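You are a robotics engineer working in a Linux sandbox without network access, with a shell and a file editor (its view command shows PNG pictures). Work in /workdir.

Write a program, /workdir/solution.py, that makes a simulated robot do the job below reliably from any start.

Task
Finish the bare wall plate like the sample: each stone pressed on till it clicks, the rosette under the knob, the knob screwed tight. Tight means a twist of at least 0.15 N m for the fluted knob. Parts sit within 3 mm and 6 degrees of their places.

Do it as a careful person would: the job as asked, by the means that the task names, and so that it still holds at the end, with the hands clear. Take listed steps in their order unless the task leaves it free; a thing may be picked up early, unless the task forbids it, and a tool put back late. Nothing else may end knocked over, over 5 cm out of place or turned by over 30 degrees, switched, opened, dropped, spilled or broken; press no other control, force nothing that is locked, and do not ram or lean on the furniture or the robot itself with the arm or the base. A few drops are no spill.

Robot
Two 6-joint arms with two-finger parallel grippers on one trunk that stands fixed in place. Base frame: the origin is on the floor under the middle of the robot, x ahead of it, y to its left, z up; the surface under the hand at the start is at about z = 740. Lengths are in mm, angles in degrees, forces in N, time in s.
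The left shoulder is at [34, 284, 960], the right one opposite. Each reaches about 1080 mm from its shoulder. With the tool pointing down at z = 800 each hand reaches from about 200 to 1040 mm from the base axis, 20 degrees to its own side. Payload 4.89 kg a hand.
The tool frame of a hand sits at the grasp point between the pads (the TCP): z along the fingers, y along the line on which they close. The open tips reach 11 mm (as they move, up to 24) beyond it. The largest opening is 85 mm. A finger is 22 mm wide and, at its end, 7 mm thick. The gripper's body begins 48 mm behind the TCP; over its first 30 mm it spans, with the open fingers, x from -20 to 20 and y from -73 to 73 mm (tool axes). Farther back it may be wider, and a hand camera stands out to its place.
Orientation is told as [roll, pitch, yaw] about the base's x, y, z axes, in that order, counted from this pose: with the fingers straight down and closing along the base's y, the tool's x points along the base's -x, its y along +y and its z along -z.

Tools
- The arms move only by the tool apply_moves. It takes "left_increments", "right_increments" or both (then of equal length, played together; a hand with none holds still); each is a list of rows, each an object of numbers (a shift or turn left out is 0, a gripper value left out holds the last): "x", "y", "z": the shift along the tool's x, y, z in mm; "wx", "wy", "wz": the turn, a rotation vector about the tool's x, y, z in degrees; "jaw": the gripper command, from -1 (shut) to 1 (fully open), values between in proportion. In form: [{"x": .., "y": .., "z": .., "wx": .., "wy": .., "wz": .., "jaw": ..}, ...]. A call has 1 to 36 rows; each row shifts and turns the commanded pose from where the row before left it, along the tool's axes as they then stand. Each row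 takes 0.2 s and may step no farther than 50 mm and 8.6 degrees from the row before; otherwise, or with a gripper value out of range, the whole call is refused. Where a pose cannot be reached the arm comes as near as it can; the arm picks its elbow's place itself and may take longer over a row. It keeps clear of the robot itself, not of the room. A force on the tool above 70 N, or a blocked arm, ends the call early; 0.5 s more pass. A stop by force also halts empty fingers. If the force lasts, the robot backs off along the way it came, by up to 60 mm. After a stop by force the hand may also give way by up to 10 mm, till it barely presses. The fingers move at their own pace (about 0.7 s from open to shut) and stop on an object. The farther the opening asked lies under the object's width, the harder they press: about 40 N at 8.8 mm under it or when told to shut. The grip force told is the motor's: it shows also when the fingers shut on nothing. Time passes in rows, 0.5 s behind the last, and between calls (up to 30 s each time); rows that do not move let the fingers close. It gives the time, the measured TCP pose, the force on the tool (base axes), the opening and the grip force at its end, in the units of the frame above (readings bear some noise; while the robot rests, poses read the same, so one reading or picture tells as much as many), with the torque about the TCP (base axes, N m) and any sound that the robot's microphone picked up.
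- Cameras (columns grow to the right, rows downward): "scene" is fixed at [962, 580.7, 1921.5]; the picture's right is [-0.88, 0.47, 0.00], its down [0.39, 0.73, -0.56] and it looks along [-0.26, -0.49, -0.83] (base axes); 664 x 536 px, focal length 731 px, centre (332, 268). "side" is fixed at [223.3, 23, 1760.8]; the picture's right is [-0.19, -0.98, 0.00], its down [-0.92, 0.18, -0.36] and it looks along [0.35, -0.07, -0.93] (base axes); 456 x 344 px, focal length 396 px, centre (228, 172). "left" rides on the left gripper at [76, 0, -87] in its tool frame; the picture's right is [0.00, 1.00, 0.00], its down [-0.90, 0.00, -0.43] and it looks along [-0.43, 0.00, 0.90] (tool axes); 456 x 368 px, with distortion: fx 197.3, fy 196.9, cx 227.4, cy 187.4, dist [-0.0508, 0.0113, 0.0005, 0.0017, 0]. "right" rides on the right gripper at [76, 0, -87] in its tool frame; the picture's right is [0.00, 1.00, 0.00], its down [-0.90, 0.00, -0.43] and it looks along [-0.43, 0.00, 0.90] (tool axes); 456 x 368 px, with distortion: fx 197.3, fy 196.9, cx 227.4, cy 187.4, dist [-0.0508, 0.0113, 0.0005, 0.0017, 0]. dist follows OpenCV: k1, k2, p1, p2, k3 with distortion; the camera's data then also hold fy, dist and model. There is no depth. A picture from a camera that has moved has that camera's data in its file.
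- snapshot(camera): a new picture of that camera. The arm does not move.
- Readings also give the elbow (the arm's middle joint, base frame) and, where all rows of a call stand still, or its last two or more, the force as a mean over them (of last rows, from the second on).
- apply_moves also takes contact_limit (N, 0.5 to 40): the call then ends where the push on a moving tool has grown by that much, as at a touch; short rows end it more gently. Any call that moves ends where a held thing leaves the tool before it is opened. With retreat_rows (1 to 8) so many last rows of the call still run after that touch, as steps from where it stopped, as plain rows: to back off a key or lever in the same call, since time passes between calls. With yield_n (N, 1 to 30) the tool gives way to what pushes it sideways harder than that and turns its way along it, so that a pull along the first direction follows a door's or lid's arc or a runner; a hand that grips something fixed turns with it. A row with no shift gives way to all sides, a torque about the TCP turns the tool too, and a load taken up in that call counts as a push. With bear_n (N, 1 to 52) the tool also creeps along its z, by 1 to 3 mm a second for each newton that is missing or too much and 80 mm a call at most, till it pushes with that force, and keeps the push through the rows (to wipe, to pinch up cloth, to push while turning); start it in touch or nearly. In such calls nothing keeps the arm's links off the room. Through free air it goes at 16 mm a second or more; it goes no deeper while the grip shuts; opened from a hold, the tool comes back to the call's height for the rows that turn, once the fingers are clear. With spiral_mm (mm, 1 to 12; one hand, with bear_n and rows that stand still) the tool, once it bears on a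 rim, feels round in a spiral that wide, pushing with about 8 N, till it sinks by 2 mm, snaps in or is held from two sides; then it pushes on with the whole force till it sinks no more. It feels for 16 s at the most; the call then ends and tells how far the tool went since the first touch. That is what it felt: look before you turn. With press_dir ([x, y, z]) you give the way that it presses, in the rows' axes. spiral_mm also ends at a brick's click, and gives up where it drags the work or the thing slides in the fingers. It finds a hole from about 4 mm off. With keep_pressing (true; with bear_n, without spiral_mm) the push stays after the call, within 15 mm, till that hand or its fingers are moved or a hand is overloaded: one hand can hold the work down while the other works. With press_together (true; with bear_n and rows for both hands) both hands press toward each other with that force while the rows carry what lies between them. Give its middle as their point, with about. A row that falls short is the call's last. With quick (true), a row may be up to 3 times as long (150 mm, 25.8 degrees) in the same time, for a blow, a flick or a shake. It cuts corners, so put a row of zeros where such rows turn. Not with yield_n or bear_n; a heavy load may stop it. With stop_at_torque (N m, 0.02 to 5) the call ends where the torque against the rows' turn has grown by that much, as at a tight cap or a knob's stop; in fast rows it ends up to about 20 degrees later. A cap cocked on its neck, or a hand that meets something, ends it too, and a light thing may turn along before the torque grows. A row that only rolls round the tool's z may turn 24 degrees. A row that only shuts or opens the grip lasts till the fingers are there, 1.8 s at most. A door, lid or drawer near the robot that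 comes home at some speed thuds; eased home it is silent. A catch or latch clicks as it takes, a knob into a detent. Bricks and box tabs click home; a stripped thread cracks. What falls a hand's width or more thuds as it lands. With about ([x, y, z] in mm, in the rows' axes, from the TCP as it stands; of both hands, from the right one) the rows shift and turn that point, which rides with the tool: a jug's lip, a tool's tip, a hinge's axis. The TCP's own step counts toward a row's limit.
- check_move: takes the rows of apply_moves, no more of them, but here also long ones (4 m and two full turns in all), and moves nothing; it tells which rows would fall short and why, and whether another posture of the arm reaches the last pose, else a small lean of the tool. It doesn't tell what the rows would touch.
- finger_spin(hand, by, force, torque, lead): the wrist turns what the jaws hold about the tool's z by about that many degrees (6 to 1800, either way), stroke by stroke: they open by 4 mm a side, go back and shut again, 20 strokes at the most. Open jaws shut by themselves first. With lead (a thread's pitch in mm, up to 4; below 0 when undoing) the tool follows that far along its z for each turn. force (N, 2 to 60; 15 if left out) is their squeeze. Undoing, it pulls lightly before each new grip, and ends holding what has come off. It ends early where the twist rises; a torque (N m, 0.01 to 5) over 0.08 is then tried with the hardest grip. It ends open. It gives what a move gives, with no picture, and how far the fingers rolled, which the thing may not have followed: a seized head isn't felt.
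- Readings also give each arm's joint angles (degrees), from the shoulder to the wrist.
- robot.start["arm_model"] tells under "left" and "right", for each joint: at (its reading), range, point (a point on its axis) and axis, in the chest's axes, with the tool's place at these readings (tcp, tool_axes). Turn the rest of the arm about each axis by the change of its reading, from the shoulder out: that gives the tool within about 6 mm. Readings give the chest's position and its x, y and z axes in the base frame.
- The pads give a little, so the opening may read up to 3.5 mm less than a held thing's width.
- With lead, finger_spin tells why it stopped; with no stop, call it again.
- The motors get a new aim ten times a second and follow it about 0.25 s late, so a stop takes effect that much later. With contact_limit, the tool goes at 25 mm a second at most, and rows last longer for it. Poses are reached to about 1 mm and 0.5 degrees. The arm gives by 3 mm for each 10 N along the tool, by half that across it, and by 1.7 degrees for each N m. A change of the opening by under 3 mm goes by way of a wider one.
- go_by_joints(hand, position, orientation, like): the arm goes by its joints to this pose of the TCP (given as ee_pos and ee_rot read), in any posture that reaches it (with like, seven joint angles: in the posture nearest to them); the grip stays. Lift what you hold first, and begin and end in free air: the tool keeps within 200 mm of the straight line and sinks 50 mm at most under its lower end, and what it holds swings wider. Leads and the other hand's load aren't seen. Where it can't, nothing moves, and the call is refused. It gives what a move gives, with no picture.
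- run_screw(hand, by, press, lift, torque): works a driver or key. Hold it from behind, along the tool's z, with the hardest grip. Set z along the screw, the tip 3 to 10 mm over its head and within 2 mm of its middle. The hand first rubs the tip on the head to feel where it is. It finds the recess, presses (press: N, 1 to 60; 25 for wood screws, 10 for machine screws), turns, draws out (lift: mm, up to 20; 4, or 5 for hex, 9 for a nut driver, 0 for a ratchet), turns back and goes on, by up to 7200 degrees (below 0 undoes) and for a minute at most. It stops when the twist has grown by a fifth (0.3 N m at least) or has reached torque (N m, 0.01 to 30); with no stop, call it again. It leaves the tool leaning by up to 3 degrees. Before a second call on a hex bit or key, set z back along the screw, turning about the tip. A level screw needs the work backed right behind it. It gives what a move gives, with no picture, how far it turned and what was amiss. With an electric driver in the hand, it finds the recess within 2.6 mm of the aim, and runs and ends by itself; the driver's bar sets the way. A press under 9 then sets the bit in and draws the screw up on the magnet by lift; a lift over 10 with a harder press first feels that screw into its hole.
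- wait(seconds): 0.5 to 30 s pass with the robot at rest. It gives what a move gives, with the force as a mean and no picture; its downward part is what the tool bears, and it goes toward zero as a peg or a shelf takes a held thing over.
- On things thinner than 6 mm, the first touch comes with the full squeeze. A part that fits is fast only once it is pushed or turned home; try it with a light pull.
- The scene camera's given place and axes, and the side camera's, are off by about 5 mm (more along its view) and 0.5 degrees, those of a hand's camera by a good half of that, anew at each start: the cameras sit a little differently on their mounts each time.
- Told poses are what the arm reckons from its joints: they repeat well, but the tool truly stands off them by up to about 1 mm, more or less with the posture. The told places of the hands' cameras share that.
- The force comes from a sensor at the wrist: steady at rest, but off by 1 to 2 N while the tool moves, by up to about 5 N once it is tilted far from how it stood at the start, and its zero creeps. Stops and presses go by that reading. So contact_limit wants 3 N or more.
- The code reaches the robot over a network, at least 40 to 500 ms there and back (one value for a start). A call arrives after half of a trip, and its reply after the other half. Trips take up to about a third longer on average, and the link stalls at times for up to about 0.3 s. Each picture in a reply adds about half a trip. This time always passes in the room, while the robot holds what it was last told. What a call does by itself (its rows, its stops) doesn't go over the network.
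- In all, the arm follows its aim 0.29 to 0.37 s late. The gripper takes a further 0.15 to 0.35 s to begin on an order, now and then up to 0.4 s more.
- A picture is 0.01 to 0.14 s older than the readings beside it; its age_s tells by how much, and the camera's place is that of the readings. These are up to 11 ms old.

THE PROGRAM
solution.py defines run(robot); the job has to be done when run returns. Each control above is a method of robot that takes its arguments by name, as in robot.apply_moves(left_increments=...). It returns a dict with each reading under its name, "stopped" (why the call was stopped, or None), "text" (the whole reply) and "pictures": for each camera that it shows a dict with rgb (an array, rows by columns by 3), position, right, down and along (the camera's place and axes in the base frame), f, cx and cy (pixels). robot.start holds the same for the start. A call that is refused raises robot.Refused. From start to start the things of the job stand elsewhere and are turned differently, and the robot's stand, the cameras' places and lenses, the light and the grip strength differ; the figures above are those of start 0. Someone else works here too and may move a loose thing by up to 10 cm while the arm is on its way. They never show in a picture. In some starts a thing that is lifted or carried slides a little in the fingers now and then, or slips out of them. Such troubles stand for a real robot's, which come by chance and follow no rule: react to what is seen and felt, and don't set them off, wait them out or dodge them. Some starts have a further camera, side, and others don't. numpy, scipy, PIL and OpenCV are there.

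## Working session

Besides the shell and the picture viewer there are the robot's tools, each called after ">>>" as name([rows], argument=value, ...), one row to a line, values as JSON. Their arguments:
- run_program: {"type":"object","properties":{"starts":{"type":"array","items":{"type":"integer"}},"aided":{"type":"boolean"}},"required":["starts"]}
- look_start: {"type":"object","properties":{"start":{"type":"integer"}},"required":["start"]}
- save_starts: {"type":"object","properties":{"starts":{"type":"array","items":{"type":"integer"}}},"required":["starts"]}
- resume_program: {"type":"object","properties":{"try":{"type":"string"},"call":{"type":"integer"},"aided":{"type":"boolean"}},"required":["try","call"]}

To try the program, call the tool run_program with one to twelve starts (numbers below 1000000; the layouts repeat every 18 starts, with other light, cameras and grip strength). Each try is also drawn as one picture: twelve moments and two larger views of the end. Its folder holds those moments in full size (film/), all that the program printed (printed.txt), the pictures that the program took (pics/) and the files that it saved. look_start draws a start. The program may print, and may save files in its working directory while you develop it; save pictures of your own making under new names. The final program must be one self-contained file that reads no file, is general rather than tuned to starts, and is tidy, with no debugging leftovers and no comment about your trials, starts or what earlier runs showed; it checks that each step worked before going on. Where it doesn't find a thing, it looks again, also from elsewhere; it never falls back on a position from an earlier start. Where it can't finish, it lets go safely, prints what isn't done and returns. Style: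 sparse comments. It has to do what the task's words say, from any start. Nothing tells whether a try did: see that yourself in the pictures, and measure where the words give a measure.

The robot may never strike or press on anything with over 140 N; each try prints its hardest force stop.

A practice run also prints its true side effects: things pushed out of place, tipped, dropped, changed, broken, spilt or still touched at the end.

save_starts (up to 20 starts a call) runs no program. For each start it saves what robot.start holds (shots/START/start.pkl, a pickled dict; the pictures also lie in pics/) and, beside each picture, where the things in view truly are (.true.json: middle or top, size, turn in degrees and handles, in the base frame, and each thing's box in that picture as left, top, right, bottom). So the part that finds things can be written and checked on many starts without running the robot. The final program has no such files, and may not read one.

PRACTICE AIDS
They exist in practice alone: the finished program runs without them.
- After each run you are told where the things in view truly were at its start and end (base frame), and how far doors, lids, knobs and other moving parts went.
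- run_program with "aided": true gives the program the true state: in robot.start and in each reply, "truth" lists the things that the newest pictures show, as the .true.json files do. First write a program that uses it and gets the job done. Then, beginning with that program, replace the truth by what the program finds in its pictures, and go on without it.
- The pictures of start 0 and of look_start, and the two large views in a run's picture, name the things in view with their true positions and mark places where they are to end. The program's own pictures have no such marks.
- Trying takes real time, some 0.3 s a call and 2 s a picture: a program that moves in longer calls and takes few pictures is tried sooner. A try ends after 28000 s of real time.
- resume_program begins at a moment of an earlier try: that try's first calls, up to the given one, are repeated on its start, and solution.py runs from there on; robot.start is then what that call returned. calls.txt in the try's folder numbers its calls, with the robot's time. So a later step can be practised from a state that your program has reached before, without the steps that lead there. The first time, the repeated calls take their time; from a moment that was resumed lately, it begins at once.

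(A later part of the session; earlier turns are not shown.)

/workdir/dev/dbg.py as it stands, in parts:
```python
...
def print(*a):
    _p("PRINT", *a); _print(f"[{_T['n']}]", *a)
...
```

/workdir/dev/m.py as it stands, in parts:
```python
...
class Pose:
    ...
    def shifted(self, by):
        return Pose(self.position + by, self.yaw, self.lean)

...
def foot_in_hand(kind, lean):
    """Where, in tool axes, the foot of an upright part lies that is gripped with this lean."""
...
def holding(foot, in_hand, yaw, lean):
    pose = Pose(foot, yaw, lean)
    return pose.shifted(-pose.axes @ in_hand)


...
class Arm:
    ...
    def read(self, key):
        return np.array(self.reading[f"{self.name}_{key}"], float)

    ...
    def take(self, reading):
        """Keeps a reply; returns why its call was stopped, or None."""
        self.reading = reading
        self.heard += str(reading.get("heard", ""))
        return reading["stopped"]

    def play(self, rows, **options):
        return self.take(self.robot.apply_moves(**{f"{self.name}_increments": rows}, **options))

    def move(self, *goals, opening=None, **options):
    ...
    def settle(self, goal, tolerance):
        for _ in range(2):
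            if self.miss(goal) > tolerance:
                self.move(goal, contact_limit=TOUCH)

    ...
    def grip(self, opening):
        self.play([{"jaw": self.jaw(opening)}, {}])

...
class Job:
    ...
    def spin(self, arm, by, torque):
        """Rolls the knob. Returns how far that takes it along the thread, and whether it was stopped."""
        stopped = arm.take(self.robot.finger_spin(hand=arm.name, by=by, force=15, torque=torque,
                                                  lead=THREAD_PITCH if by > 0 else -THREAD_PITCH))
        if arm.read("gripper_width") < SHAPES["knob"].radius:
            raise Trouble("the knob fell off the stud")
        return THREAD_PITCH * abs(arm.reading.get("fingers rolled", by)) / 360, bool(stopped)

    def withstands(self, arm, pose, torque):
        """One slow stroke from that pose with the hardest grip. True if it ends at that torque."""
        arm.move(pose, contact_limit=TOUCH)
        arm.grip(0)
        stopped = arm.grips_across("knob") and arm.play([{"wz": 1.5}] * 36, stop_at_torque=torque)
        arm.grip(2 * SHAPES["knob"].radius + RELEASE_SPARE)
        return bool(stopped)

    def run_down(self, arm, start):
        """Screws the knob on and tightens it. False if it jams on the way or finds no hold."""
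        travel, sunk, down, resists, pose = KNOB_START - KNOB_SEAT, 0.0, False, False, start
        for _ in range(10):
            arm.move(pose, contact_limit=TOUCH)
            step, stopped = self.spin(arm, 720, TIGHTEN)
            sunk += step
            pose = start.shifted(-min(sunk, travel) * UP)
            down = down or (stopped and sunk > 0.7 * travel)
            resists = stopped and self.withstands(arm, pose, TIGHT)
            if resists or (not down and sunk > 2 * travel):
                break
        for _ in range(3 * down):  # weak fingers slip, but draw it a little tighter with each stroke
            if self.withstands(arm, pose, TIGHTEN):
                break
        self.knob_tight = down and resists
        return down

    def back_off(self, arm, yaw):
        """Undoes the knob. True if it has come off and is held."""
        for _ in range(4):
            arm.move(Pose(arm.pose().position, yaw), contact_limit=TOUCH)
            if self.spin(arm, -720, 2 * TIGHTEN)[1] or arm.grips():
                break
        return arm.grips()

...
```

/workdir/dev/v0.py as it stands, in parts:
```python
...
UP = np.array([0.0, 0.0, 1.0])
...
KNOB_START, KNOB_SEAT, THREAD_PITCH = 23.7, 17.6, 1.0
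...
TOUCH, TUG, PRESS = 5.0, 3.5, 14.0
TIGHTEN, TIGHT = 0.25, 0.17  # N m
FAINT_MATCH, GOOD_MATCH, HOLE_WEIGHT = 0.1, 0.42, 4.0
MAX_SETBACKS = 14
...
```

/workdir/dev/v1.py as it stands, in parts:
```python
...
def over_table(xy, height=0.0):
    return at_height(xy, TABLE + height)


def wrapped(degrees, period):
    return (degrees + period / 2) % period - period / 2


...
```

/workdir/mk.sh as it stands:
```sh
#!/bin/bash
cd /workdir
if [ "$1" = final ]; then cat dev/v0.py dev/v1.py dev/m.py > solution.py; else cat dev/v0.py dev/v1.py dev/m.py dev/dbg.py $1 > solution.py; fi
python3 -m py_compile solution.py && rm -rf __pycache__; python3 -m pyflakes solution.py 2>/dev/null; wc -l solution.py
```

>>> resume_program(try="027_start210", call=303, aided=true)

```text
start 210: the program ran to its end; ended at 715 s after 27 calls; force stops 0; side effects: none; picture: runs/028_start210/film.png
truly, at the start (base frame, mm): bare wall plate middle [745.0, 100.0, 753.0], turned -90.0 degrees; enamel rosette middle [709.0, 312.0, 745.0], turned -37.0 degrees; fluted knob middle [829.0, -146.0, 755.0], turned 108.0 degrees; green stone middle [576.0, 98.0, 749.0], turned -130.0 degrees; green stone middle [905.0, 29.0, 749.0], turned 39.0 degrees; green stone middle [685.0, 474.0, 749.0], turned 129.0 degrees; green stone middle [516.0, -160.0, 749.0], turned -17.0 degrees; red stone middle [811.0, 451.0, 749.0], turned -78.0 degrees; blue stone middle [463.0, 335.0, 749.0], turned -109.0 degrees; red stone middle [602.0, -88.0, 749.0], turned 98.0 degrees; blue stone middle [859.0, 407.0, 749.0], turned 163.0 degrees; red stone middle [801.0, 321.0, 749.0], turned -44.0 degrees; blue stone middle [974.0, -89.0, 749.0], turned -36.0 degrees; red stone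 middle [908.0, 249.0, 749.0], turned -133.0 degrees; blue stone middle [929.0, -81.0, 749.0], turned 95.0 degrees
truly, at the end (base frame, mm): bare wall plate middle [744.0, 100.0, 753.0], turned -90.0 degrees; enamel rosette middle [744.0, 100.0, 752.0], turned -68.0 degrees; fluted knob middle [744.0, 100.0, 772.0], turned 84.0 degrees; green stone middle [744.0, 145.0, 756.0], turned -128.0 degrees; green stone middle [789.0, 100.0, 756.0], turned 41.0 degrees; green stone middle [699.0, 100.0, 756.0], turned 136.0 degrees; green stone middle [744.0, 55.0, 756.0], turned -16.0 degrees; red stone middle [744.0, 183.0, 756.0], turned -166.0 degrees; blue stone middle [685.0, 159.0, 756.0], turned -157.0 degrees; red stone middle [661.0, 100.0, 756.0], turned 98.0 degrees; blue stone middle [803.0, 159.0, 756.0], turned -155.0 degrees; red stone middle [744.0, 17.0, 756.0], turned -135.0 degrees; blue stone middle [685.0, 41.0, 756.0], turned -27.0 degrees; red stone middle [827.0, 100.0, 756.0], turned -106.0 degrees; blue stone middle [802.0, 41.0, 756.0], turned -2.0 degrees
grip 42.2 torque@knob turn/plate turn: 0.060 0.140@-1/0 0.170 0.130@-1/0 0.120 0.140@-3/0 0.140 0.130@-6/0 0.220 0.120 0.020 0.050@-8/0
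```

```bash
cd /workdir && ls -d runs/019* runs/02*| tr '\n' ' '; for d in runs/019* runs/020* runs/021* runs/022* runs/023* runs/026*; do echo "== $d"; head -c 1500 $d/printed.txt; tail -n 25 $d/solution.py | head -c 1800; done 2>/dev/null | head -c 14000; tail -n 32 runs/027_start210/calls.txt | tr '\n' ';'
```

```text
runs/019_start110 runs/020_start106 runs/021_start110 runs/022_start108 runs/023_start108 runs/024_start106 runs/024_start108 runs/024_start110 runs/024_start20 runs/024_start27 runs/024_start35 runs/025_start106 runs/025_start108 runs/025_start27 runs/025_start34 runs/026_start111 runs/027_start200 runs/027_start201 runs/027_start202 runs/027_start203 runs/027_start204 runs/027_start205 runs/027_start206 runs/027_start207 runs/027_start208 runs/027_start209 runs/027_start210 runs/027_start211 runs/028_start210 == runs/019_start110
grip 20.8 -0.03 [('bare w', 135.0), ('fluted', -55.0)]
1 6 [0.16, 0.14, 0.11, 0.15, 0.14, 0.12, 0.15] -18.3 [('bare w', 135.0), ('fluted', -56.0)]
1 13 [0.13, 0.11, 0.14, 0.1, 0.12, 0.14, 0.13] -23.2 [('bare w', 135.0), ('fluted', -57.0)]
-1 6 [-0.1, -0.15, -0.14, -0.13, -0.11, -0.08, -0.11] -18.5 [('bare w', 135.0), ('fluted', -56.0)]
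-1 13 [-0.1, -0.12, -0.13, -0.1, -0.12, -0.08, -0.08] -13.8 [('bare w', 135.0), ('fluted', -54.0)]
-1 20 [-0.09, -0.1, -0.11, -0.09, -0.12, -0.11, -0.11] -8.7 [('bare w', 135.0), ('fluted', -53.0)]
-1 23 [-0.06, -0.11, -0.14] -6.9 [('bare w', 135.0), ('fluted', -53.0)]
def run(robot):
    def yaw():
        t = robot.snapshot(camera="right").get("truth", [])
        return [(x["name"][:6], x["yaw"]) for x in t if x["name"] in ("fluted knob", "bare wall plate")]
    r = robot.apply_moves(right_increments=[{"jaw": -1}, {}, {}])
    print("grip", r["right_gripper_force"], r["right_torque"][2], yaw())
    for sign, n in ((1, 14), (-1, 24)):
        out = []
        for k in range(n):
            r = robot.apply_moves(right_increments=[{"wz": 0.7 * sign}, {}, {}])
            out.append(r["right_torque"][2])
            if k % 7 == 6 or k == n - 1:
                print(sign, k, out, r["right_ee_rot"][2], yaw()); out = []
    robot.apply_moves(right_increments=[{"jaw": -0.2}, {}, {}])
== runs/020_start106
open 11.0
grip 43.7 -0.01 11.0
-2 4.6/13/-0.22 6.7/15/-0.09 8.6/17/-0.17 10.7/19/-0.17 12.8/21/-0.12 14.8/23/-0.12 16.7/24/-0.10 18.8/27/-0.10 20.8/29/-0.09 23.0/31/-0.09 25.0/33/-0.07 26.9/35/-0.07 28.9/37/-0.07 30.9/39/-0.05 33.1/41/-0.03 35.2/43/-0.01 37.1/45/-0.02 39.0/47/-0.03 41.0/49/-0.03 42.9/51/-0.04 45.1/53/-0.03 47.1/55/-0.04
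1.5 45.6/53/0.01 44.1/52/0.01 42.7/50/0.01 41.2/49/0.01 39.7/47/0.00 38.1/46/0.00 36.5/44/0.01 35.1/43/0.03 33.6/41/0.01 32.2/40/0.02 30.6/38/0.03 29.1/37/0.04 27.7/35/0.05 26.2/34/0.07 24.8/33/0.05 23.1/31/0.07 21.7/29/0.07 20.2/28/0.09 18.9/27/0.11 17.2/25/0.13 15.8/24/0.10 14.3/22/0.14 13.0/21/0.12 11.2/19/0.17 9.9/18/0.18 8.6/17/0.12 7.1/15/0.24 5.4/14/0.26 4.2/14/0.24 2.3/13/0.23 1.1/12/0.22 -0.5/11/0.31
open 11.0
def run(robot):
    def yaw():
        t = robot.snapshot(camera="left").get("truth", [])
        return [x["yaw"] for x in t if x["name"] == "fluted knob"][0]
    print("open", yaw())
    r = robot.apply_moves(left_increments=[{"jaw": -1}, {}, {}])
    print("grip", r["left_gripper_force"], r["left_torque"][2], yaw())
    for step, n, limit in ((-2, 22, 9), (1.5, 45, 0.3)):
        out = []
        for k in range(n):
            r = robot.apply_moves(left_increments=[{"wz": step}, {}])
            out.append((r["left_ee_rot"][2], yaw(), r["left_torque"][2]))
            if r["left_torque"][2] > limit: break
        print(step, " ".join("%.1f/%.0f/%.2f" % o for o in out))
    robot.apply_moves(left_increments=[{"jaw": -0.2}, {}, {}])
    print("open", yaw())
== runs/021_start110
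open -55.0 0.0
grip 20.0 -0.07 -55.0
-9.8/1/-0.16 -6.0/1/-0.15 -1.7/1/-0.18 2.4/2/-0.14 6.2/2/-0.12 10.2/2/-0.16 14.2/2/-0.17 18.1/6/-0.14 22.2/10/-0.10 26.4/14/-0.09 30.4/18/-0.06 34.5/22/-0.05 38.4/26/-0.04 42.3/30/-0.03 46.4/34/-0.02 50.5/38/-0.04 54.5/42/-0.03 58.3/46/-0.02
57.1/45/0.02 55.4/43/0.02 53.9/41/0.00 52.3/40/0.01 50.9/39/0.01 49.5/37/0.02 47.9/36/0.03 46.5/34/0.02 44.9/33/-0.01 43.4/31/0.01 41.9/30/0.00 40.4/28/0.01 38.8/27/0.02 37.4/25/0.02 35.9/24/0.03 34.4/22/0.03 33.1/21/0.05 31.6/20/0.04 30.2/18/0.06 28.7/17/0.05 27.3/15/0.05 25.8/14/0.06 24.2/13/0.11 22.8/12/0.10 21.4/11/0.11 19.8/11/0.12 18.2/10/0.11 16.8/9/0.11 15.3/8/0.15 13.9/7/0.13 12.1/6/0.15 10.7/5/0.13 9.4/5/0.14 8.0/4/0.18 6.5/4/0.16 5.0/3/0.17 3.3/3/0.15 1.9/3/0.13 0.3/2/0.10 -1.2/2/0.12 -2.7/2/0.10 -4.3/2/0.10 -5.7/2/0.12 -7.1/2/0.11 -8.6/2/0.13
open 2.0
def run(robot):
    def yaw():
        t = robot.snapshot(camera="right").get("truth", [])
        return [x["yaw"] for x in t if x["name"] == "fluted knob"][0]
    y0 = yaw()
    r = robot.apply_moves(right_increments=[{}, {}, {}])
    print("open", y0, r["right_torque"][2])
    r = robot.apply_moves(right_increments=[{"jaw": -1}, {}, {}])
    print("grip", r["right_gripper_force"], r["right_torque"][2], yaw())
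    out = []
    for k in range(25):
        r = robot.apply_moves(right_increments=[{"wz": -4}, {}])
        out.append((r["right_ee_rot"][2], yaw() - y0, r["right_torque"][2]))
        if out[-1][1] > 42: break
    print(" ".join("%.1f/%.0f/%.2f" % o for o in out)); out = []
    for k in range(45):
        r = robot.apply_moves(right_increments=[{"wz": 1.5}, {}])
        out.append((r["right_ee_rot"][2], yaw() - y0, r["right_torque"][2]))
    print(" ".join("%.1f/%.0f/%.2f" % o for o in out))
    robot.apply_moves(right_increments=[{"jaw": -0.2}, {}, {}])
    print("open", yaw() - y0)
== runs/022_start108
open 145.0 -0.02
grip 20.7 -0.06 145.0
-8.3/1/-0.12 -4.3/1/-0.17 -0.3/5/-0.11 3.9/9/-0.11 7.8/13/-0.10 11.7/17/-0.07 15.8/21/-0.05 20.2/25/-0.02 23.8/29/-0.03 27.9/33/-0.04 31.8/-323/-0.03 35.7/-319/-0.04 39.7/-315/-0.04 43.8/-311/-0.03 48.0/-307/-0.03 51.9/-303/-0.03 56.0/-299/-0.04 59.7/-295/-0.03 63.9/-291/-0.03 67.8/-287/-0.03 71.7/-283/-0.03 75.7/-279/-0.03 80.0/-275/-0.03 83.9/-271/-0.04 87.8/-267/-0.03
86.3/-269/0.00 84.8/-270/0.00 83.4/-272/0.01 81.8/-273/0.00 80.3/-275/0.01 78.8/-276/0.00 77.4/-278/0.00 75.9/-279/0.00 74.4/-281/0.00 72.9/-282/0.00 71.5/-284/-0.01 70.0/-285/0.00 68.5/-287/0.01 67.0/-288/0.00 65.6/-289/0.01 64.1/-291/-0.01 62.6/-292/0.00 61.0/-294/-0.01 59.4/-296/-0.01 57.9/-297/0.00 56.5/-299/0.00 55.0/-300/-0.01 53.5/-301/0.00 52.0/-303/-0.01 50.4/-305/0.00 48.8/-306/-0.01 47.4/-308/-0.01 45.9/-309/0.00 44.4/-311/-0.01 42.9/-312/-0.02 41.4/-313/0.00 39.8/-315/-0.01 38.3/-317/0.00 37.1/-318/-0.01 35.5/-319/-0.01 33.9/-321/-0.01 32.4/-322/-0.01 31.0/-324/-0.01 29.5/35/0.00 28.0/33/0.00 26.5/32/-0.01 25.0/30/0.00 23.5/29/0.00 22.1/27/-0.01 20.5/26/-0.01
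open 26.0
def run(robot):
    def yaw():
        t = robot.snapshot(camera="right").get("truth", [])
        return [x["yaw"] for x in t if x["name"] == "fluted knob"][0]
    y0 = yaw()
    r = robot.apply_moves(right_increments=[{}, {}, {}])
    print("open", y0, r["right_torque"][2])
    r = robot.apply_moves(right_increments=[{"jaw": -1}, {}, {}])
    print("grip", r["right_gripper_force"], r["right_torque"][2], yaw())
    out = []
    for k in range(25):
        r = robot.apply_moves(right_increments=[{"wz": -4}, {}])
        out.append((r["right_ee_rot"][2], yaw() - y0, r["right_torque"][2]))
        if out[-1][1] > 42: break
    print(" ".join("%.1f/%.0f/%.2f" % o for o in out)); out = []
    for k in range(45):
        r = robot.apply_moves(right_increments=[{"wz": 1.5}, {}])
        out.append((r["right_ee_rot"][2], yaw() - y0, r["right_torque"][2]))
    print(" ".join("%.1f/%.0f/%.2f" % o for o in out))
    robot.apply_moves(right_increments=[{"jaw": -0.2}, {}, {}])
    print("open", yaw() - y0)
== runs/023_start108
1 36 (0.15, None, -11.7) -2.0
1 36 (0.15, None, -12.0) -3.0
3 20 (0.15, None, -35.8) -4.0
3 20 (0.14, None, -36.1) -5.0
8 8 (0.11, None, -40.2) -5.0
8 8 (0.13, None, -39.8) -6.0
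20 3 (0.16, None, -36.1) -6.0
20 3 (0.17, None, -35.9) -6.0
def run(robot):
    def yaw():
        t = robot.snapshot(camera="right").get("truth", [])
        return [x["yaw"] for x in t if x["name"] == "fluted knob"][0]
    y0 = yaw()
    robot.apply_moves(right_increments=[{"wz": -6}] * 6)
    for step, n in ((1, 36), (1, 36), (3, 20), (3, 20), (8, 8), (8, 8), (20, 3), (20, 3)):
        robot.apply_moves(right_increments=[{"jaw": -1}, {}, {}])
        r = robot.apply_moves(right_increments=[{"wz": step}] * n, stop_at_torque=0.3)
        a = r["right_torque"][2], r["stopped"] and r["stopped"][:20], r["right_ee_rot"][2]
        robot.apply_moves(right_increments=[{"jaw": -0.27}, {}])
        print(step, n, a, yaw() - y0)
        back = 24 - r["right_ee_rot"][2]
        robot.apply_moves(right_increments=[{"wz": -back / 4}] * 4)
== runs/026_start111
[814.0, 114.1, 798.2]
[812.2, 114.1, 796.3] [-0.3, -0.4, 0.6] [-1.2, 1.2, 1.0] 23.5 stopped in row 8 (left hand): it sank and bears again, or is held from two sides; the commanded pose is now the measured one {'time': 455.2, 'the left tool went since the first touch': [-1.8, 0.2, -1.8]}
[812.5, 114.2, 799.2] [0.4, 0.3, -1.1] 23.5
[812.4, 114.0, 796.4] [0.1, -0.1, 0.9] 23.5
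[('bare wall plate', [812.0, 114.0, 753.0], 0), ('enamel rosette', [812.0, 114.0, 752.0], 0), ('fluted knob', [813.0, 114.0, 778.0], 0)]
def run(robot):
    print(robot.start["left_ee_pos"])
    r = robot.apply_moves(left_increments=[{}] * 8, bear_n=6, spiral_mm=3)
    print(r["left_ee_pos"], r["left_ee_rot"], r["left_wrist_force"], r["left_gripper_width"], r["stopped"], {k: v for k, v in r.items() if not k.startswith(("left", "right", "chest", "text", "truth", "pictures", "stopped"))})
    r = robot.apply_moves(left_increments=[{"z": -3}, {}])
    print(r["left_ee_pos"], r["left_wrist_force"], r["left_gripper_width"])
    r = robot.apply_moves(left_increments=[{"z": 10}], contact_limit=4)
    print(r["left_ee_pos"], r["left_wrist_force"], r["left_gripper_width"])
    print([(t["name"], t["centre"], t["tilt"]) for t in robot.snapshot(camera="left")["truth"] if "stone" not in t["name"]])
272 466.9 s apply_moves;273 468.2 s apply_moves;274 469.1 s apply_moves;275 519.9 s finger_spin;276 520.9 s apply_moves;277 571.7 s finger_spin;278 572.8 s apply_moves;279 624.5 s finger_spin;280 625.5 s apply_moves;281 639.1 s finger_spin;282 640.6 s apply_moves;283 642.2 s apply_moves;284 643.2 s apply_moves;285 644.7 s apply_moves;286 645.7 s apply_moves;287 647.4 s apply_moves;288 648.5 s apply_moves;289 650.3 s apply_moves;290 651.2 s apply_moves;291 655.4 s apply_moves;292 658.9 s apply_moves;293 659.0 s snapshot;294 662.3 s apply_moves;295 662.4 s snapshot;296 665.4 s apply_moves;297 665.5 s snapshot;298 668.5 s apply_moves;299 668.7 s snapshot;300 671.7 s apply_moves;301 671.8 s snapshot;302 673.0 s apply_moves;303 676.1 s apply_moves;
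```

```bash
cd /workdir && cat > dev/x_twist.py <<'E'


def run(robot):
    def truth(cam):
        t = robot.snapshot(camera=cam)["truth"]
        k = [x for x in t if x["name"] == "fluted knob"]; p = [x for x in t if x["name"] == "bare wall plate"]
        return k[0] if k else None, p[0] if p else None
    knob, plate = truth("scene")
    xy = np.array(plate["centre"][:2])
    arm = Arm.__new__(Arm)
    arm.robot, arm.name, arm.hold, arm.heard = robot, "left" if xy[1] > 0 else "right", None, ""
    arm.take(robot.wait(seconds=0.5))
    pose = holding(over_table(xy, KNOB_SEAT), foot_in_hand("knob", 0), -15, 0)
    arm.move(pose.shifted(70 * UP), opening=34); arm.move(pose.shifted(70 * UP))
    arm.move(pose, contact_limit=5); arm.settle(pose, 1)
    zero = 0
    for _ in range(5):
        arm.take(robot.wait(seconds=0.5)); zero += arm.read("torque")[2] / 5
    def angle():
        k, p = truth(arm.name)
        return k["yaw"] - p["yaw"]
    first = angle()
    arm.grip(0)
    undo, redo = [], []
    for i in range(30):
        arm.play([{"wz": -3.0}, {}])
        undo.append((wrapped(angle() - first, 360), arm.read("torque")[2] - zero))
        if undo[-1][0] > 44: break
    for i in range(45):
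        arm.play([{"wz": 1.5}, {}])
        redo.append((wrapped(angle() - first, 360), arm.read("torque")[2] - zero))
        if redo[-1][0] < -8 or (len(redo) > 8 and redo[-1][0] == redo[-5][0]): break
    print("grip", arm.read("gripper_force"), "undo", *[f"{a:.0f}/{t:.2f}" for a, t in undo])
    print("redo", *[f"{a:.0f}/{t:.2f}" for a, t in redo])
    R = np.array(redo); keep = np.r_[True, np.diff(R[:, 0]) < 0]
    f = least_squares(lambda x: np.maximum(x[0] - R[keep, 0], 0) * x[1] + x[2] - R[keep, 1], [20, 0.007, 0.0], loss="soft_l1", f_scale=0.02).x
    print("overtravel %.1f slope %.4f base %.3f twist %.3f" % (*f, f[0] * f[1] + f[2]))
    arm.grip(34); arm.move(arm.pose().shifted(70 * UP))
E
cat dev/v0.py dev/v1.py dev/m.py dev/x_twist.py > solution.py && python3 -m py_compile solution.py && rm -rf __pycache__
```

```text
(no output)
```

>>> resume_program(try="027_start210", call=303, aided=true)

```text
start 210: the program ran to its end; ended at 778 s after 136 calls; force stops 0; side effects: none; picture: runs/029_start210/film.png
truly, at the start (base frame, mm): bare wall plate middle [745.0, 100.0, 753.0], turned -90.0 degrees; enamel rosette middle [709.0, 312.0, 745.0], turned -37.0 degrees; fluted knob middle [829.0, -146.0, 755.0], turned 108.0 degrees; green stone middle [576.0, 98.0, 749.0], turned -130.0 degrees; green stone middle [905.0, 29.0, 749.0], turned 39.0 degrees; green stone middle [685.0, 474.0, 749.0], turned 129.0 degrees; green stone middle [516.0, -160.0, 749.0], turned -17.0 degrees; red stone middle [811.0, 451.0, 749.0], turned -78.0 degrees; blue stone middle [463.0, 335.0, 749.0], turned -109.0 degrees; red stone middle [602.0, -88.0, 749.0], turned 98.0 degrees; blue stone middle [859.0, 407.0, 749.0], turned 163.0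 degrees; red stone middle [801.0, 321.0, 749.0], turned -44.0 degrees; blue stone middle [974.0, -89.0, 749.0], turned -36.0 degrees; red stone middle [908.0, 249.0, 749.0], turned -133.0 degrees; blue stone middle [929.0, -81.0, 749.0], turned 95.0 degrees
truly, at the end (base frame, mm): bare wall plate middle [744.0, 100.0, 753.0], turned -90.0 degrees; enamel rosette middle [744.0, 100.0, 752.0], turned -68.0 degrees; fluted knob middle [744.0, 100.0, 772.0], turned 86.0 degrees; green stone middle [744.0, 145.0, 756.0], turned -128.0 degrees; green stone middle [789.0, 99.0, 756.0], turned 41.0 degrees; green stone middle [699.0, 100.0, 756.0], turned 136.0 degrees; green stone middle [744.0, 55.0, 756.0], turned -16.0 degrees; red stone middle [744.0, 183.0, 756.0], turned -166.0 degrees; blue stone middle [685.0, 158.0, 756.0], turned -157.0 degrees; red stone middle [661.0, 100.0, 756.0], turned 98.0 degrees; blue stone middle [802.0, 158.0, 756.0], turned -155.0 degrees; red stone middle [743.0, 17.0, 756.0], turned -135.0 degrees; blue stone middle [685.0, 41.0, 756.0], turned -27.0 degrees; red stone middle [827.0, 99.0, 756.0], turned -106.0 degrees; blue stone middle [802.0, 41.0, 756.0], turned -2.0 degrees
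grip 41.5 undo 2/-0.16 5/-0.11 8/-0.10 11/-0.06 14/-0.08 17/-0.06 20/-0.04 23/-0.01 26/-0.03 29/-0.05 32/-0.02 35/-0.01 38/-0.02 41/-0.03 44/-0.05 47/-0.03
redo 46/0.03 44/0.01 43/0.03 42/0.03 40/0.02 39/0.03 37/0.03 36/0.03 34/0.01 33/0.02 31/0.03 30/0.01 28/0.01 27/0.01 25/0.02 23/0.03 22/0.06 20/0.04 19/0.05 18/0.07 16/0.08 15/0.08 13/0.12 12/0.09 10/0.11 9/0.13 7/0.15 6/0.18 4/0.16 3/0.20 1/0.19 0/0.20 -2/0.22 -3/0.24 -3/0.29 -4/0.25 -4/0.26 -4/0.24 -4/0.18 -5/0.23 -5/0.24 -5/0.23 -5/0.30 -6/0.25 -6/0.35
overtravel 23.6 slope 0.0078 base 0.020 twist 0.202
```

>>> resume_program(try="027_start206", call=278, aided=true)

```text
start 206: the program ran to its end; ended at 757 s after 142 calls; force stops 0; side effects: none; picture: runs/030_start206/film.png
truly, at the start (base frame, mm): bare wall plate middle [710.0, -60.0, 753.0], turned -161.0 degrees; enamel rosette middle [892.0, 147.0, 745.0], turned -106.0 degrees; fluted knob middle [941.0, -351.0, 755.0], turned 133.0 degrees; green stone middle [657.0, 249.0, 749.0], turned 60.0 degrees; green stone middle [745.0, -424.0, 749.0], turned -67.0 degrees; green stone middle [952.0, -79.0, 749.0], turned -144.0 degrees; green stone middle [851.0, -334.0, 749.0], turned 118.0 degrees; red stone middle [726.0, 151.0, 749.0], turned -10.0 degrees; blue stone middle [967.0, 121.0, 749.0], turned 68.0 degrees; red stone middle [804.0, -326.0, 749.0], turned -70.0 degrees; blue stone middle [907.0, -52.0, 749.0], turned -111.0 degrees; red stone middle [956.0, 171.0, 749.0], turned 70.0 degrees; blue stone middle [520.0, -314.0, 749.0], turned -108.0 degrees; red stone middle [689.0, -248.0, 749.0], turned 86.0 degrees; blue stone middle [910.0, -299.0, 749.0], turned -165.0 degrees
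truly, at the end (base frame, mm): bare wall plate middle [709.0, -60.0, 753.0], turned -162.0 degrees; enamel rosette middle [709.0, -60.0, 752.0], turned -118.0 degrees; fluted knob middle [709.0, -60.0, 772.0], turned 113.0 degrees; green stone middle [695.0, -17.0, 756.0], turned 59.0 degrees; green stone middle [666.0, -74.0, 756.0], turned -68.0 degrees; green stone middle [752.0, -45.0, 756.0], turned -144.0 degrees; green stone middle [723.0, -102.0, 756.0], turned 109.0 degrees; red stone middle [683.0, 19.0, 756.0], turned -82.0 degrees; blue stone middle [783.0, -97.0, 756.0], turned 44.0 degrees; red stone middle [735.0, -138.0, 756.0], turned -138.0 degrees; blue stone middle [635.0, -22.0, 756.0], turned -138.0 degrees; red stone middle [788.0, -33.0, 756.0], turned 92.0 degrees; blue stone middle [672.0, -134.0, 756.0], turned -43.0 degrees; red stone middle [630.0, -86.0, 756.0], turned 101.0 degrees; blue stone middle [746.0, 15.0, 756.0], turned -103.0 degrees
grip 25.7 undo 1/-0.20 1/-0.17 1/-0.12 1/-0.17 1/-0.20 4/-0.18 6/-0.15 10/-0.14 13/-0.11 15/-0.08 19/-0.07 22/-0.05 25/-0.04 28/-0.03 31/-0.05 34/-0.05 37/-0.05 39/-0.03 42/-0.04 46/-0.04
redo 44/0.02 43/0.02 41/0.02 40/0.02 38/0.01 37/0.01 35/0.01 34/0.02 32/0.01 31/0.02 29/0.00 28/0.02 27/0.02 25/0.01 24/0.04 22/0.04 21/0.06 19/0.05 18/0.09 16/0.09 15/0.09 13/0.12 13/0.11 11/0.11 10/0.13 8/0.13 7/0.18 6/0.19 5/0.16 4/0.15 3/0.20 3/0.20 2/0.22 1/0.23 1/0.19 0/0.20 0/0.15 0/0.17 0/0.16 -1/0.14 -1/0.13 -1/0.15 -1/0.15 -1/0.16
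overtravel 25.8 slope 0.0075 base 0.016 twist 0.208
```

```bash
cd /workdir && cat > dev/x_twist2.py <<'E'


def run(robot):
    def truth(cam):
        t = robot.snapshot(camera=cam)["truth"]
        k = [x for x in t if x["name"] == "fluted knob"]; p = [x for x in t if x["name"] == "bare wall plate"]
        return k[0] if k else None, p[0] if p else None
    knob, plate = truth("scene")
    xy = np.array(plate["centre"][:2])
    job = Job.__new__(Job)
    arm = Arm.__new__(Arm)
    arm.robot, arm.name, arm.hold, arm.heard = robot, "left" if xy[1] > 0 else "right", None, ""
    arm.take(robot.wait(seconds=0.5))
    pose = holding(over_table(xy, KNOB_SEAT), foot_in_hand("knob", 0), 0, 0)
    arm.move(pose.shifted(70 * UP), opening=31); arm.move(pose.shifted(70 * UP))
    arm.move(pose, contact_limit=5); arm.settle(pose, 1)
    k0, p0 = truth(arm.name)
    for limit in (0.25, 0.25, 0.3, 0.3, 0.35, 0.35, 0.4, 0.4, 0.5, 0.5, 0.8, 0.8, 0.8):
        stopped = job.withstands(arm, pose, limit)
        yaw = arm.pose().yaw
        k, p = truth(arm.name)
        print(limit, stopped, "hand %.0f knob %.0f plate %.0f" % (yaw, k["yaw"] - k0["yaw"], p["yaw"] - p0["yaw"]), p["centre"], arm.heard)
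    arm.move(arm.pose().shifted(70 * UP))
E
cat dev/v0.py dev/v1.py dev/m.py dev/x_twist2.py > solution.py && python3 -m py_compile solution.py && rm -rf __pycache__
```

```text
(no output)
```

>>> resume_program(try="027_start210", call=303, aided=true)

```text
start 210: the program ran to its end; ended at 818 s after 72 calls; force stops 0; side effects: none; picture: runs/031_start210/film.png
truly, at the start (base frame, mm): bare wall plate middle [745.0, 100.0, 753.0], turned -90.0 degrees; enamel rosette middle [709.0, 312.0, 745.0], turned -37.0 degrees; fluted knob middle [829.0, -146.0, 755.0], turned 108.0 degrees; green stone middle [576.0, 98.0, 749.0], turned -130.0 degrees; green stone middle [905.0, 29.0, 749.0], turned 39.0 degrees; green stone middle [685.0, 474.0, 749.0], turned 129.0 degrees; green stone middle [516.0, -160.0, 749.0], turned -17.0 degrees; red stone middle [811.0, 451.0, 749.0], turned -78.0 degrees; blue stone middle [463.0, 335.0, 749.0], turned -109.0 degrees; red stone middle [602.0, -88.0, 749.0], turned 98.0 degrees; blue stone middle [859.0, 407.0, 749.0], turned 163.0 degrees; red stone middle [801.0, 321.0, 749.0], turned -44.0 degrees; blue stone middle [974.0, -89.0, 749.0], turned -36.0 degrees; red stone middle [908.0, 249.0, 749.0], turned -133.0 degrees; blue stone middle [929.0, -81.0, 749.0], turned 95.0 degrees
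truly, at the end (base frame, mm): bare wall plate middle [744.0, 100.0, 753.0], turned -90.0 degrees; enamel rosette middle [744.0, 100.0, 752.0], turned -68.0 degrees; fluted knob middle [744.0, 100.0, 772.0], turned 76.0 degrees; green stone middle [744.0, 145.0, 756.0], turned -128.0 degrees; green stone middle [789.0, 100.0, 756.0], turned 40.0 degrees; green stone middle [699.0, 101.0, 756.0], turned 136.0 degrees; green stone middle [743.0, 55.0, 756.0], turned -16.0 degrees; red stone middle [744.0, 183.0, 756.0], turned -166.0 degrees; blue stone middle [685.0, 159.0, 756.0], turned -157.0 degrees; red stone middle [661.0, 101.0, 756.0], turned 98.0 degrees; blue stone middle [803.0, 159.0, 756.0], turned -155.0 degrees; red stone middle [743.0, 17.0, 756.0], turned -135.0 degrees; blue stone middle [685.0, 42.0, 756.0], turned -28.0 degrees; red stone middle [827.0, 100.0, 756.0], turned -107.0 degrees; blue stone middle [802.0, 41.0, 756.0], turned -2.0 degrees
0.25 True hand -1 knob 1 plate 0 [744.0, 100.0, 753.0] 
0.25 True hand -1 knob 1 plate 0 [744.0, 100.0, 753.0] 
0.3 True hand -8 knob -1 plate 0 [744.0, 100.0, 753.0] 
0.3 True hand -10 knob -3 plate 0 [744.0, 100.0, 753.0] 
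0.35 True hand -16 knob -6 plate 0 [744.0, 100.0, 753.0] 
0.35 True hand -0 knob -7 plate 0 [744.0, 100.0, 753.0] 
0.4 True hand -1 knob -7 plate 0 [744.0, 100.0, 753.0] 
0.4 True hand -1 knob -7 plate 0 [744.0, 100.0, 753.0] 
0.5 False hand -54 knob -10 plate 0 [744.0, 100.0, 753.0] 
0.5 False hand -54 knob -12 plate 0 [744.0, 100.0, 753.0] 
0.8 False hand -54 knob -14 plate 0 [744.0, 100.0, 753.0] 
0.8 False hand -54 knob -15 plate 0 [744.0, 100.0, 753.0] 
0.8 False hand -54 knob -16 plate 0 [744.0, 100.0, 753.0]
```

>>> resume_program(try="027_start206", call=278, aided=true)

```text
start 206: the program ran to its end; ended at 873 s after 73 calls; force stops 0; side effects: none; picture: runs/032_start206/film.png
truly, at the start (base frame, mm): bare wall plate middle [710.0, -60.0, 753.0], turned -161.0 degrees; enamel rosette middle [892.0, 147.0, 745.0], turned -106.0 degrees; fluted knob middle [941.0, -351.0, 755.0], turned 133.0 degrees; green stone middle [657.0, 249.0, 749.0], turned 60.0 degrees; green stone middle [745.0, -424.0, 749.0], turned -67.0 degrees; green stone middle [952.0, -79.0, 749.0], turned -144.0 degrees; green stone middle [851.0, -334.0, 749.0], turned 118.0 degrees; red stone middle [726.0, 151.0, 749.0], turned -10.0 degrees; blue stone middle [967.0, 121.0, 749.0], turned 68.0 degrees; red stone middle [804.0, -326.0, 749.0], turned -70.0 degrees; blue stone middle [907.0, -52.0, 749.0], turned -111.0 degrees; red stone middle [956.0, 171.0, 749.0], turned 70.0 degrees; blue stone middle [520.0, -314.0, 749.0], turned -108.0 degrees; red stone middle [689.0, -248.0, 749.0], turned 86.0 degrees; blue stone middle [910.0, -299.0, 749.0], turned -165.0 degrees
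truly, at the end (base frame, mm): bare wall plate middle [709.0, -60.0, 753.0], turned -162.0 degrees; enamel rosette middle [709.0, -60.0, 752.0], turned -119.0 degrees; fluted knob middle [709.0, -60.0, 772.0], turned 98.0 degrees; green stone middle [695.0, -17.0, 756.0], turned 58.0 degrees; green stone middle [666.0, -74.0, 756.0], turned -68.0 degrees; green stone middle [752.0, -46.0, 756.0], turned -144.0 degrees; green stone middle [723.0, -103.0, 756.0], turned 109.0 degrees; red stone middle [683.0, 19.0, 756.0], turned -82.0 degrees; blue stone middle [783.0, -98.0, 756.0], turned 43.0 degrees; red stone middle [735.0, -139.0, 756.0], turned -139.0 degrees; blue stone middle [635.0, -22.0, 756.0], turned -138.0 degrees; red stone middle [788.0, -35.0, 756.0], turned 91.0 degrees; blue stone middle [671.0, -134.0, 756.0], turned -43.0 degrees; red stone middle [630.0, -86.0, 756.0], turned 100.0 degrees; blue stone middle [747.0, 14.0, 756.0], turned -104.0 degrees
0.25 False hand -54 knob -2 plate 0 [709.0, -60.0, 753.0] 
0.25 True hand -47 knob -4 plate 0 [709.0, -60.0, 753.0] 
0.3 False hand -54 knob -6 plate 0 [709.0, -60.0, 753.0] 
0.3 False hand -54 knob -8 plate 0 [709.0, -60.0, 753.0] 
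0.35 False hand -54 knob -9 plate 0 [709.0, -60.0, 753.0] 
0.35 False hand -54 knob -11 plate 0 [709.0, -60.0, 753.0] 
0.4 False hand -54 knob -12 plate 0 [709.0, -60.0, 753.0] 
0.4 False hand -54 knob -13 plate 0 [709.0, -60.0, 753.0] 
0.5 False hand -54 knob -13 plate 0 [709.0, -60.0, 753.0] 
0.5 False hand -54 knob -14 plate 0 [709.0, -60.0, 753.0] 
0.8 False hand -54 knob -15 plate 0 [709.0, -60.0, 753.0] 
0.8 False hand -54 knob -15 plate 0 [709.0, -60.0, 753.0] 
0.8 False hand -54 knob -16 plate 0 [709.0, -60.0, 753.0]
```

```bash
cd /workdir && python3 - <<'E'
s=open('dev/x_twist2.py').read()
a=s.index("    for limit in"); b=s.index("    arm.move(arm.pose().shifted(70 * UP))")
s=s[:a]+'''    out = []
    for i in range(28):
        arm.move(pose, contact_limit=TOUCH)
        free = arm.read("torque")[2]
        arm.grip(0)
        strain = arm.read("torque")[2] - free
        limit = 0.3 - strain if i < 6 else 2.0
        stopped = arm.play([{"wz": 1.5}] * 36, stop_at_torque=limit)
        tz, yaw = arm.read("torque")[2], arm.pose().yaw
        arm.grip(31)
        k, p = truth(arm.name)
        out.append("%.2f|%s%.0f|%.2f|%.0f" % (strain, "S" if stopped else "", yaw, tz, k["yaw"] - k0["yaw"]))
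    print("strain|hand|tz|knob", *out, "plate", p["yaw"] - p0["yaw"], "heard", arm.heard)
'''+s[b:]
open('dev/x_twist3.py','w').write(s)
E
cat dev/v0.py dev/v1.py dev/m.py dev/x_twist3.py > solution.py && python3 -m py_compile solution.py && rm -rf __pycache__
```

```text
(no output)
```

>>> resume_program(try="027_start210", call=303, aided=true)

```text
start 210: the program ran to its end; ended at 1045 s after 148 calls; force stops 0; side effects: none; picture: runs/033_start210/film.png
truly, at the start (base frame, mm): bare wall plate middle [745.0, 100.0, 753.0], turned -90.0 degrees; enamel rosette middle [709.0, 312.0, 745.0], turned -37.0 degrees; fluted knob middle [829.0, -146.0, 755.0], turned 108.0 degrees; green stone middle [576.0, 98.0, 749.0], turned -130.0 degrees; green stone middle [905.0, 29.0, 749.0], turned 39.0 degrees; green stone middle [685.0, 474.0, 749.0], turned 129.0 degrees; green stone middle [516.0, -160.0, 749.0], turned -17.0 degrees; red stone middle [811.0, 451.0, 749.0], turned -78.0 degrees; blue stone middle [463.0, 335.0, 749.0], turned -109.0 degrees; red stone middle [602.0, -88.0, 749.0], turned 98.0 degrees; blue stone middle [859.0, 407.0, 749.0], turned 163.0 degrees; red stone middle [801.0, 321.0, 749.0], turned -44.0 degrees; blue stone middle [974.0, -89.0, 749.0], turned -36.0 degrees; red stone middle [908.0, 249.0, 749.0], turned -133.0 degrees; blue stone middle [929.0, -81.0, 749.0], turned 95.0 degrees
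truly, at the end (base frame, mm): bare wall plate middle [744.0, 100.0, 753.0], turned -91.0 degrees; enamel rosette middle [744.0, 100.0, 752.0], turned -69.0 degrees; fluted knob middle [744.0, 100.0, 772.0], turned 63.0 degrees; green stone middle [745.0, 145.0, 756.0], turned -129.0 degrees; green stone middle [789.0, 99.0, 756.0], turned 40.0 degrees; green stone middle [699.0, 101.0, 756.0], turned 135.0 degrees; green stone middle [743.0, 55.0, 756.0], turned -17.0 degrees; red stone middle [745.0, 183.0, 756.0], turned -167.0 degrees; blue stone middle [686.0, 160.0, 756.0], turned -158.0 degrees; red stone middle [661.0, 102.0, 756.0], turned 97.0 degrees; blue stone middle [804.0, 157.0, 756.0], turned -156.0 degrees; red stone middle [742.0, 17.0, 756.0], turned -136.0 degrees; blue stone middle [684.0, 42.0, 756.0], turned -28.0 degrees; red stone middle [827.0, 98.0, 756.0], turned -107.0 degrees; blue stone middle [801.0, 40.0, 756.0], turned -3.0 degrees
strain|hand|tz|knob 0.00|S-13|-0.25|-5 0.00|S-16|-0.12|-6 -0.02|S-19|-0.09|-7 0.03|S-0|-0.22|-7 -0.03|S-1|-0.22|-7 -0.05|-54|0.29|-10 -0.06|-53|0.28|-12 -0.04|-54|0.25|-13 0.03|-53|0.16|-14 -0.05|-54|0.22|-15 -0.04|-54|0.27|-16 -0.10|-53|0.27|-18 -0.01|-53|0.28|-18 -0.06|-53|0.27|-19 0.06|-53|0.32|-20 0.13|-54|0.34|-21 0.04|-53|0.33|-22 -0.09|-53|0.35|-23 0.01|-54|0.38|-24 0.11|-53|0.38|-24 -0.12|-53|0.36|-25 0.02|-53|0.36|-26 0.05|-54|0.34|-26 -0.11|-53|0.30|-27 0.06|-54|0.35|-28 -0.03|-53|0.26|-28 0.04|-54|0.30|-29 0.08|-53|0.30|-29 plate -1.0 heard
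```

```bash
cd /workdir && python3 - <<'E'
def sub(path,a,b):
    s=open(path).read(); assert s.count(a)==1,(a,s.count(a)); open(path,'w').write(s.replace(a,b))
sub('dev/m.py','''        for _ in range(3 * down):  # weak fingers slip, but draw it a little tighter with each stroke
            if self.withstands(arm, pose, TIGHTEN):
                break
''','''        for _ in range(SNUG_STROKES * down):  # the fingers slip over the flutes, but each stroke draws it tighter
            self.withstands(arm, pose, MOST_TWIST)
''')
sub('dev/m.py','self.spin(arm, -720, 2 * TIGHTEN)','self.spin(arm, -720, MOST_TWIST)')
sub('dev/v0.py','TIGHTEN, TIGHT = 0.25, 0.17  # N m\n','TIGHT, TIGHTEN, MOST_TWIST = 0.17, 0.25, 0.5  # N m\nSNUG_STROKES = 6\n')
E
./mk.sh final; awk 'length>120{print FILENAME": "FNR}' solution.py; diff dev/final_candidate_1.py solution.py; cp solution.py dev/final_candidate_2.py
```

```text
1598 solution.py
56c56,57
< TIGHTEN, TIGHT = 0.25, 0.17  # N m
---
> TIGHT, TIGHTEN, MOST_TWIST = 0.17, 0.25, 0.5  # N m
> SNUG_STROKES = 6
1512,1514c1513,1514
<         for _ in range(3 * down):  # weak fingers slip, but draw it a little tighter with each stroke
<             if self.withstands(arm, pose, TIGHTEN):
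<                 break
---
>         for _ in range(SNUG_STROKES * down):  # the fingers slip over the flutes, but each stroke draws it tighter
>             self.withstands(arm, pose, MOST_TWIST)
1522c1522
<             if self.spin(arm, -720, 2 * TIGHTEN)[1] or arm.grips():
---
>             if self.spin(arm, -720, MOST_TWIST)[1] or arm.grips():
```

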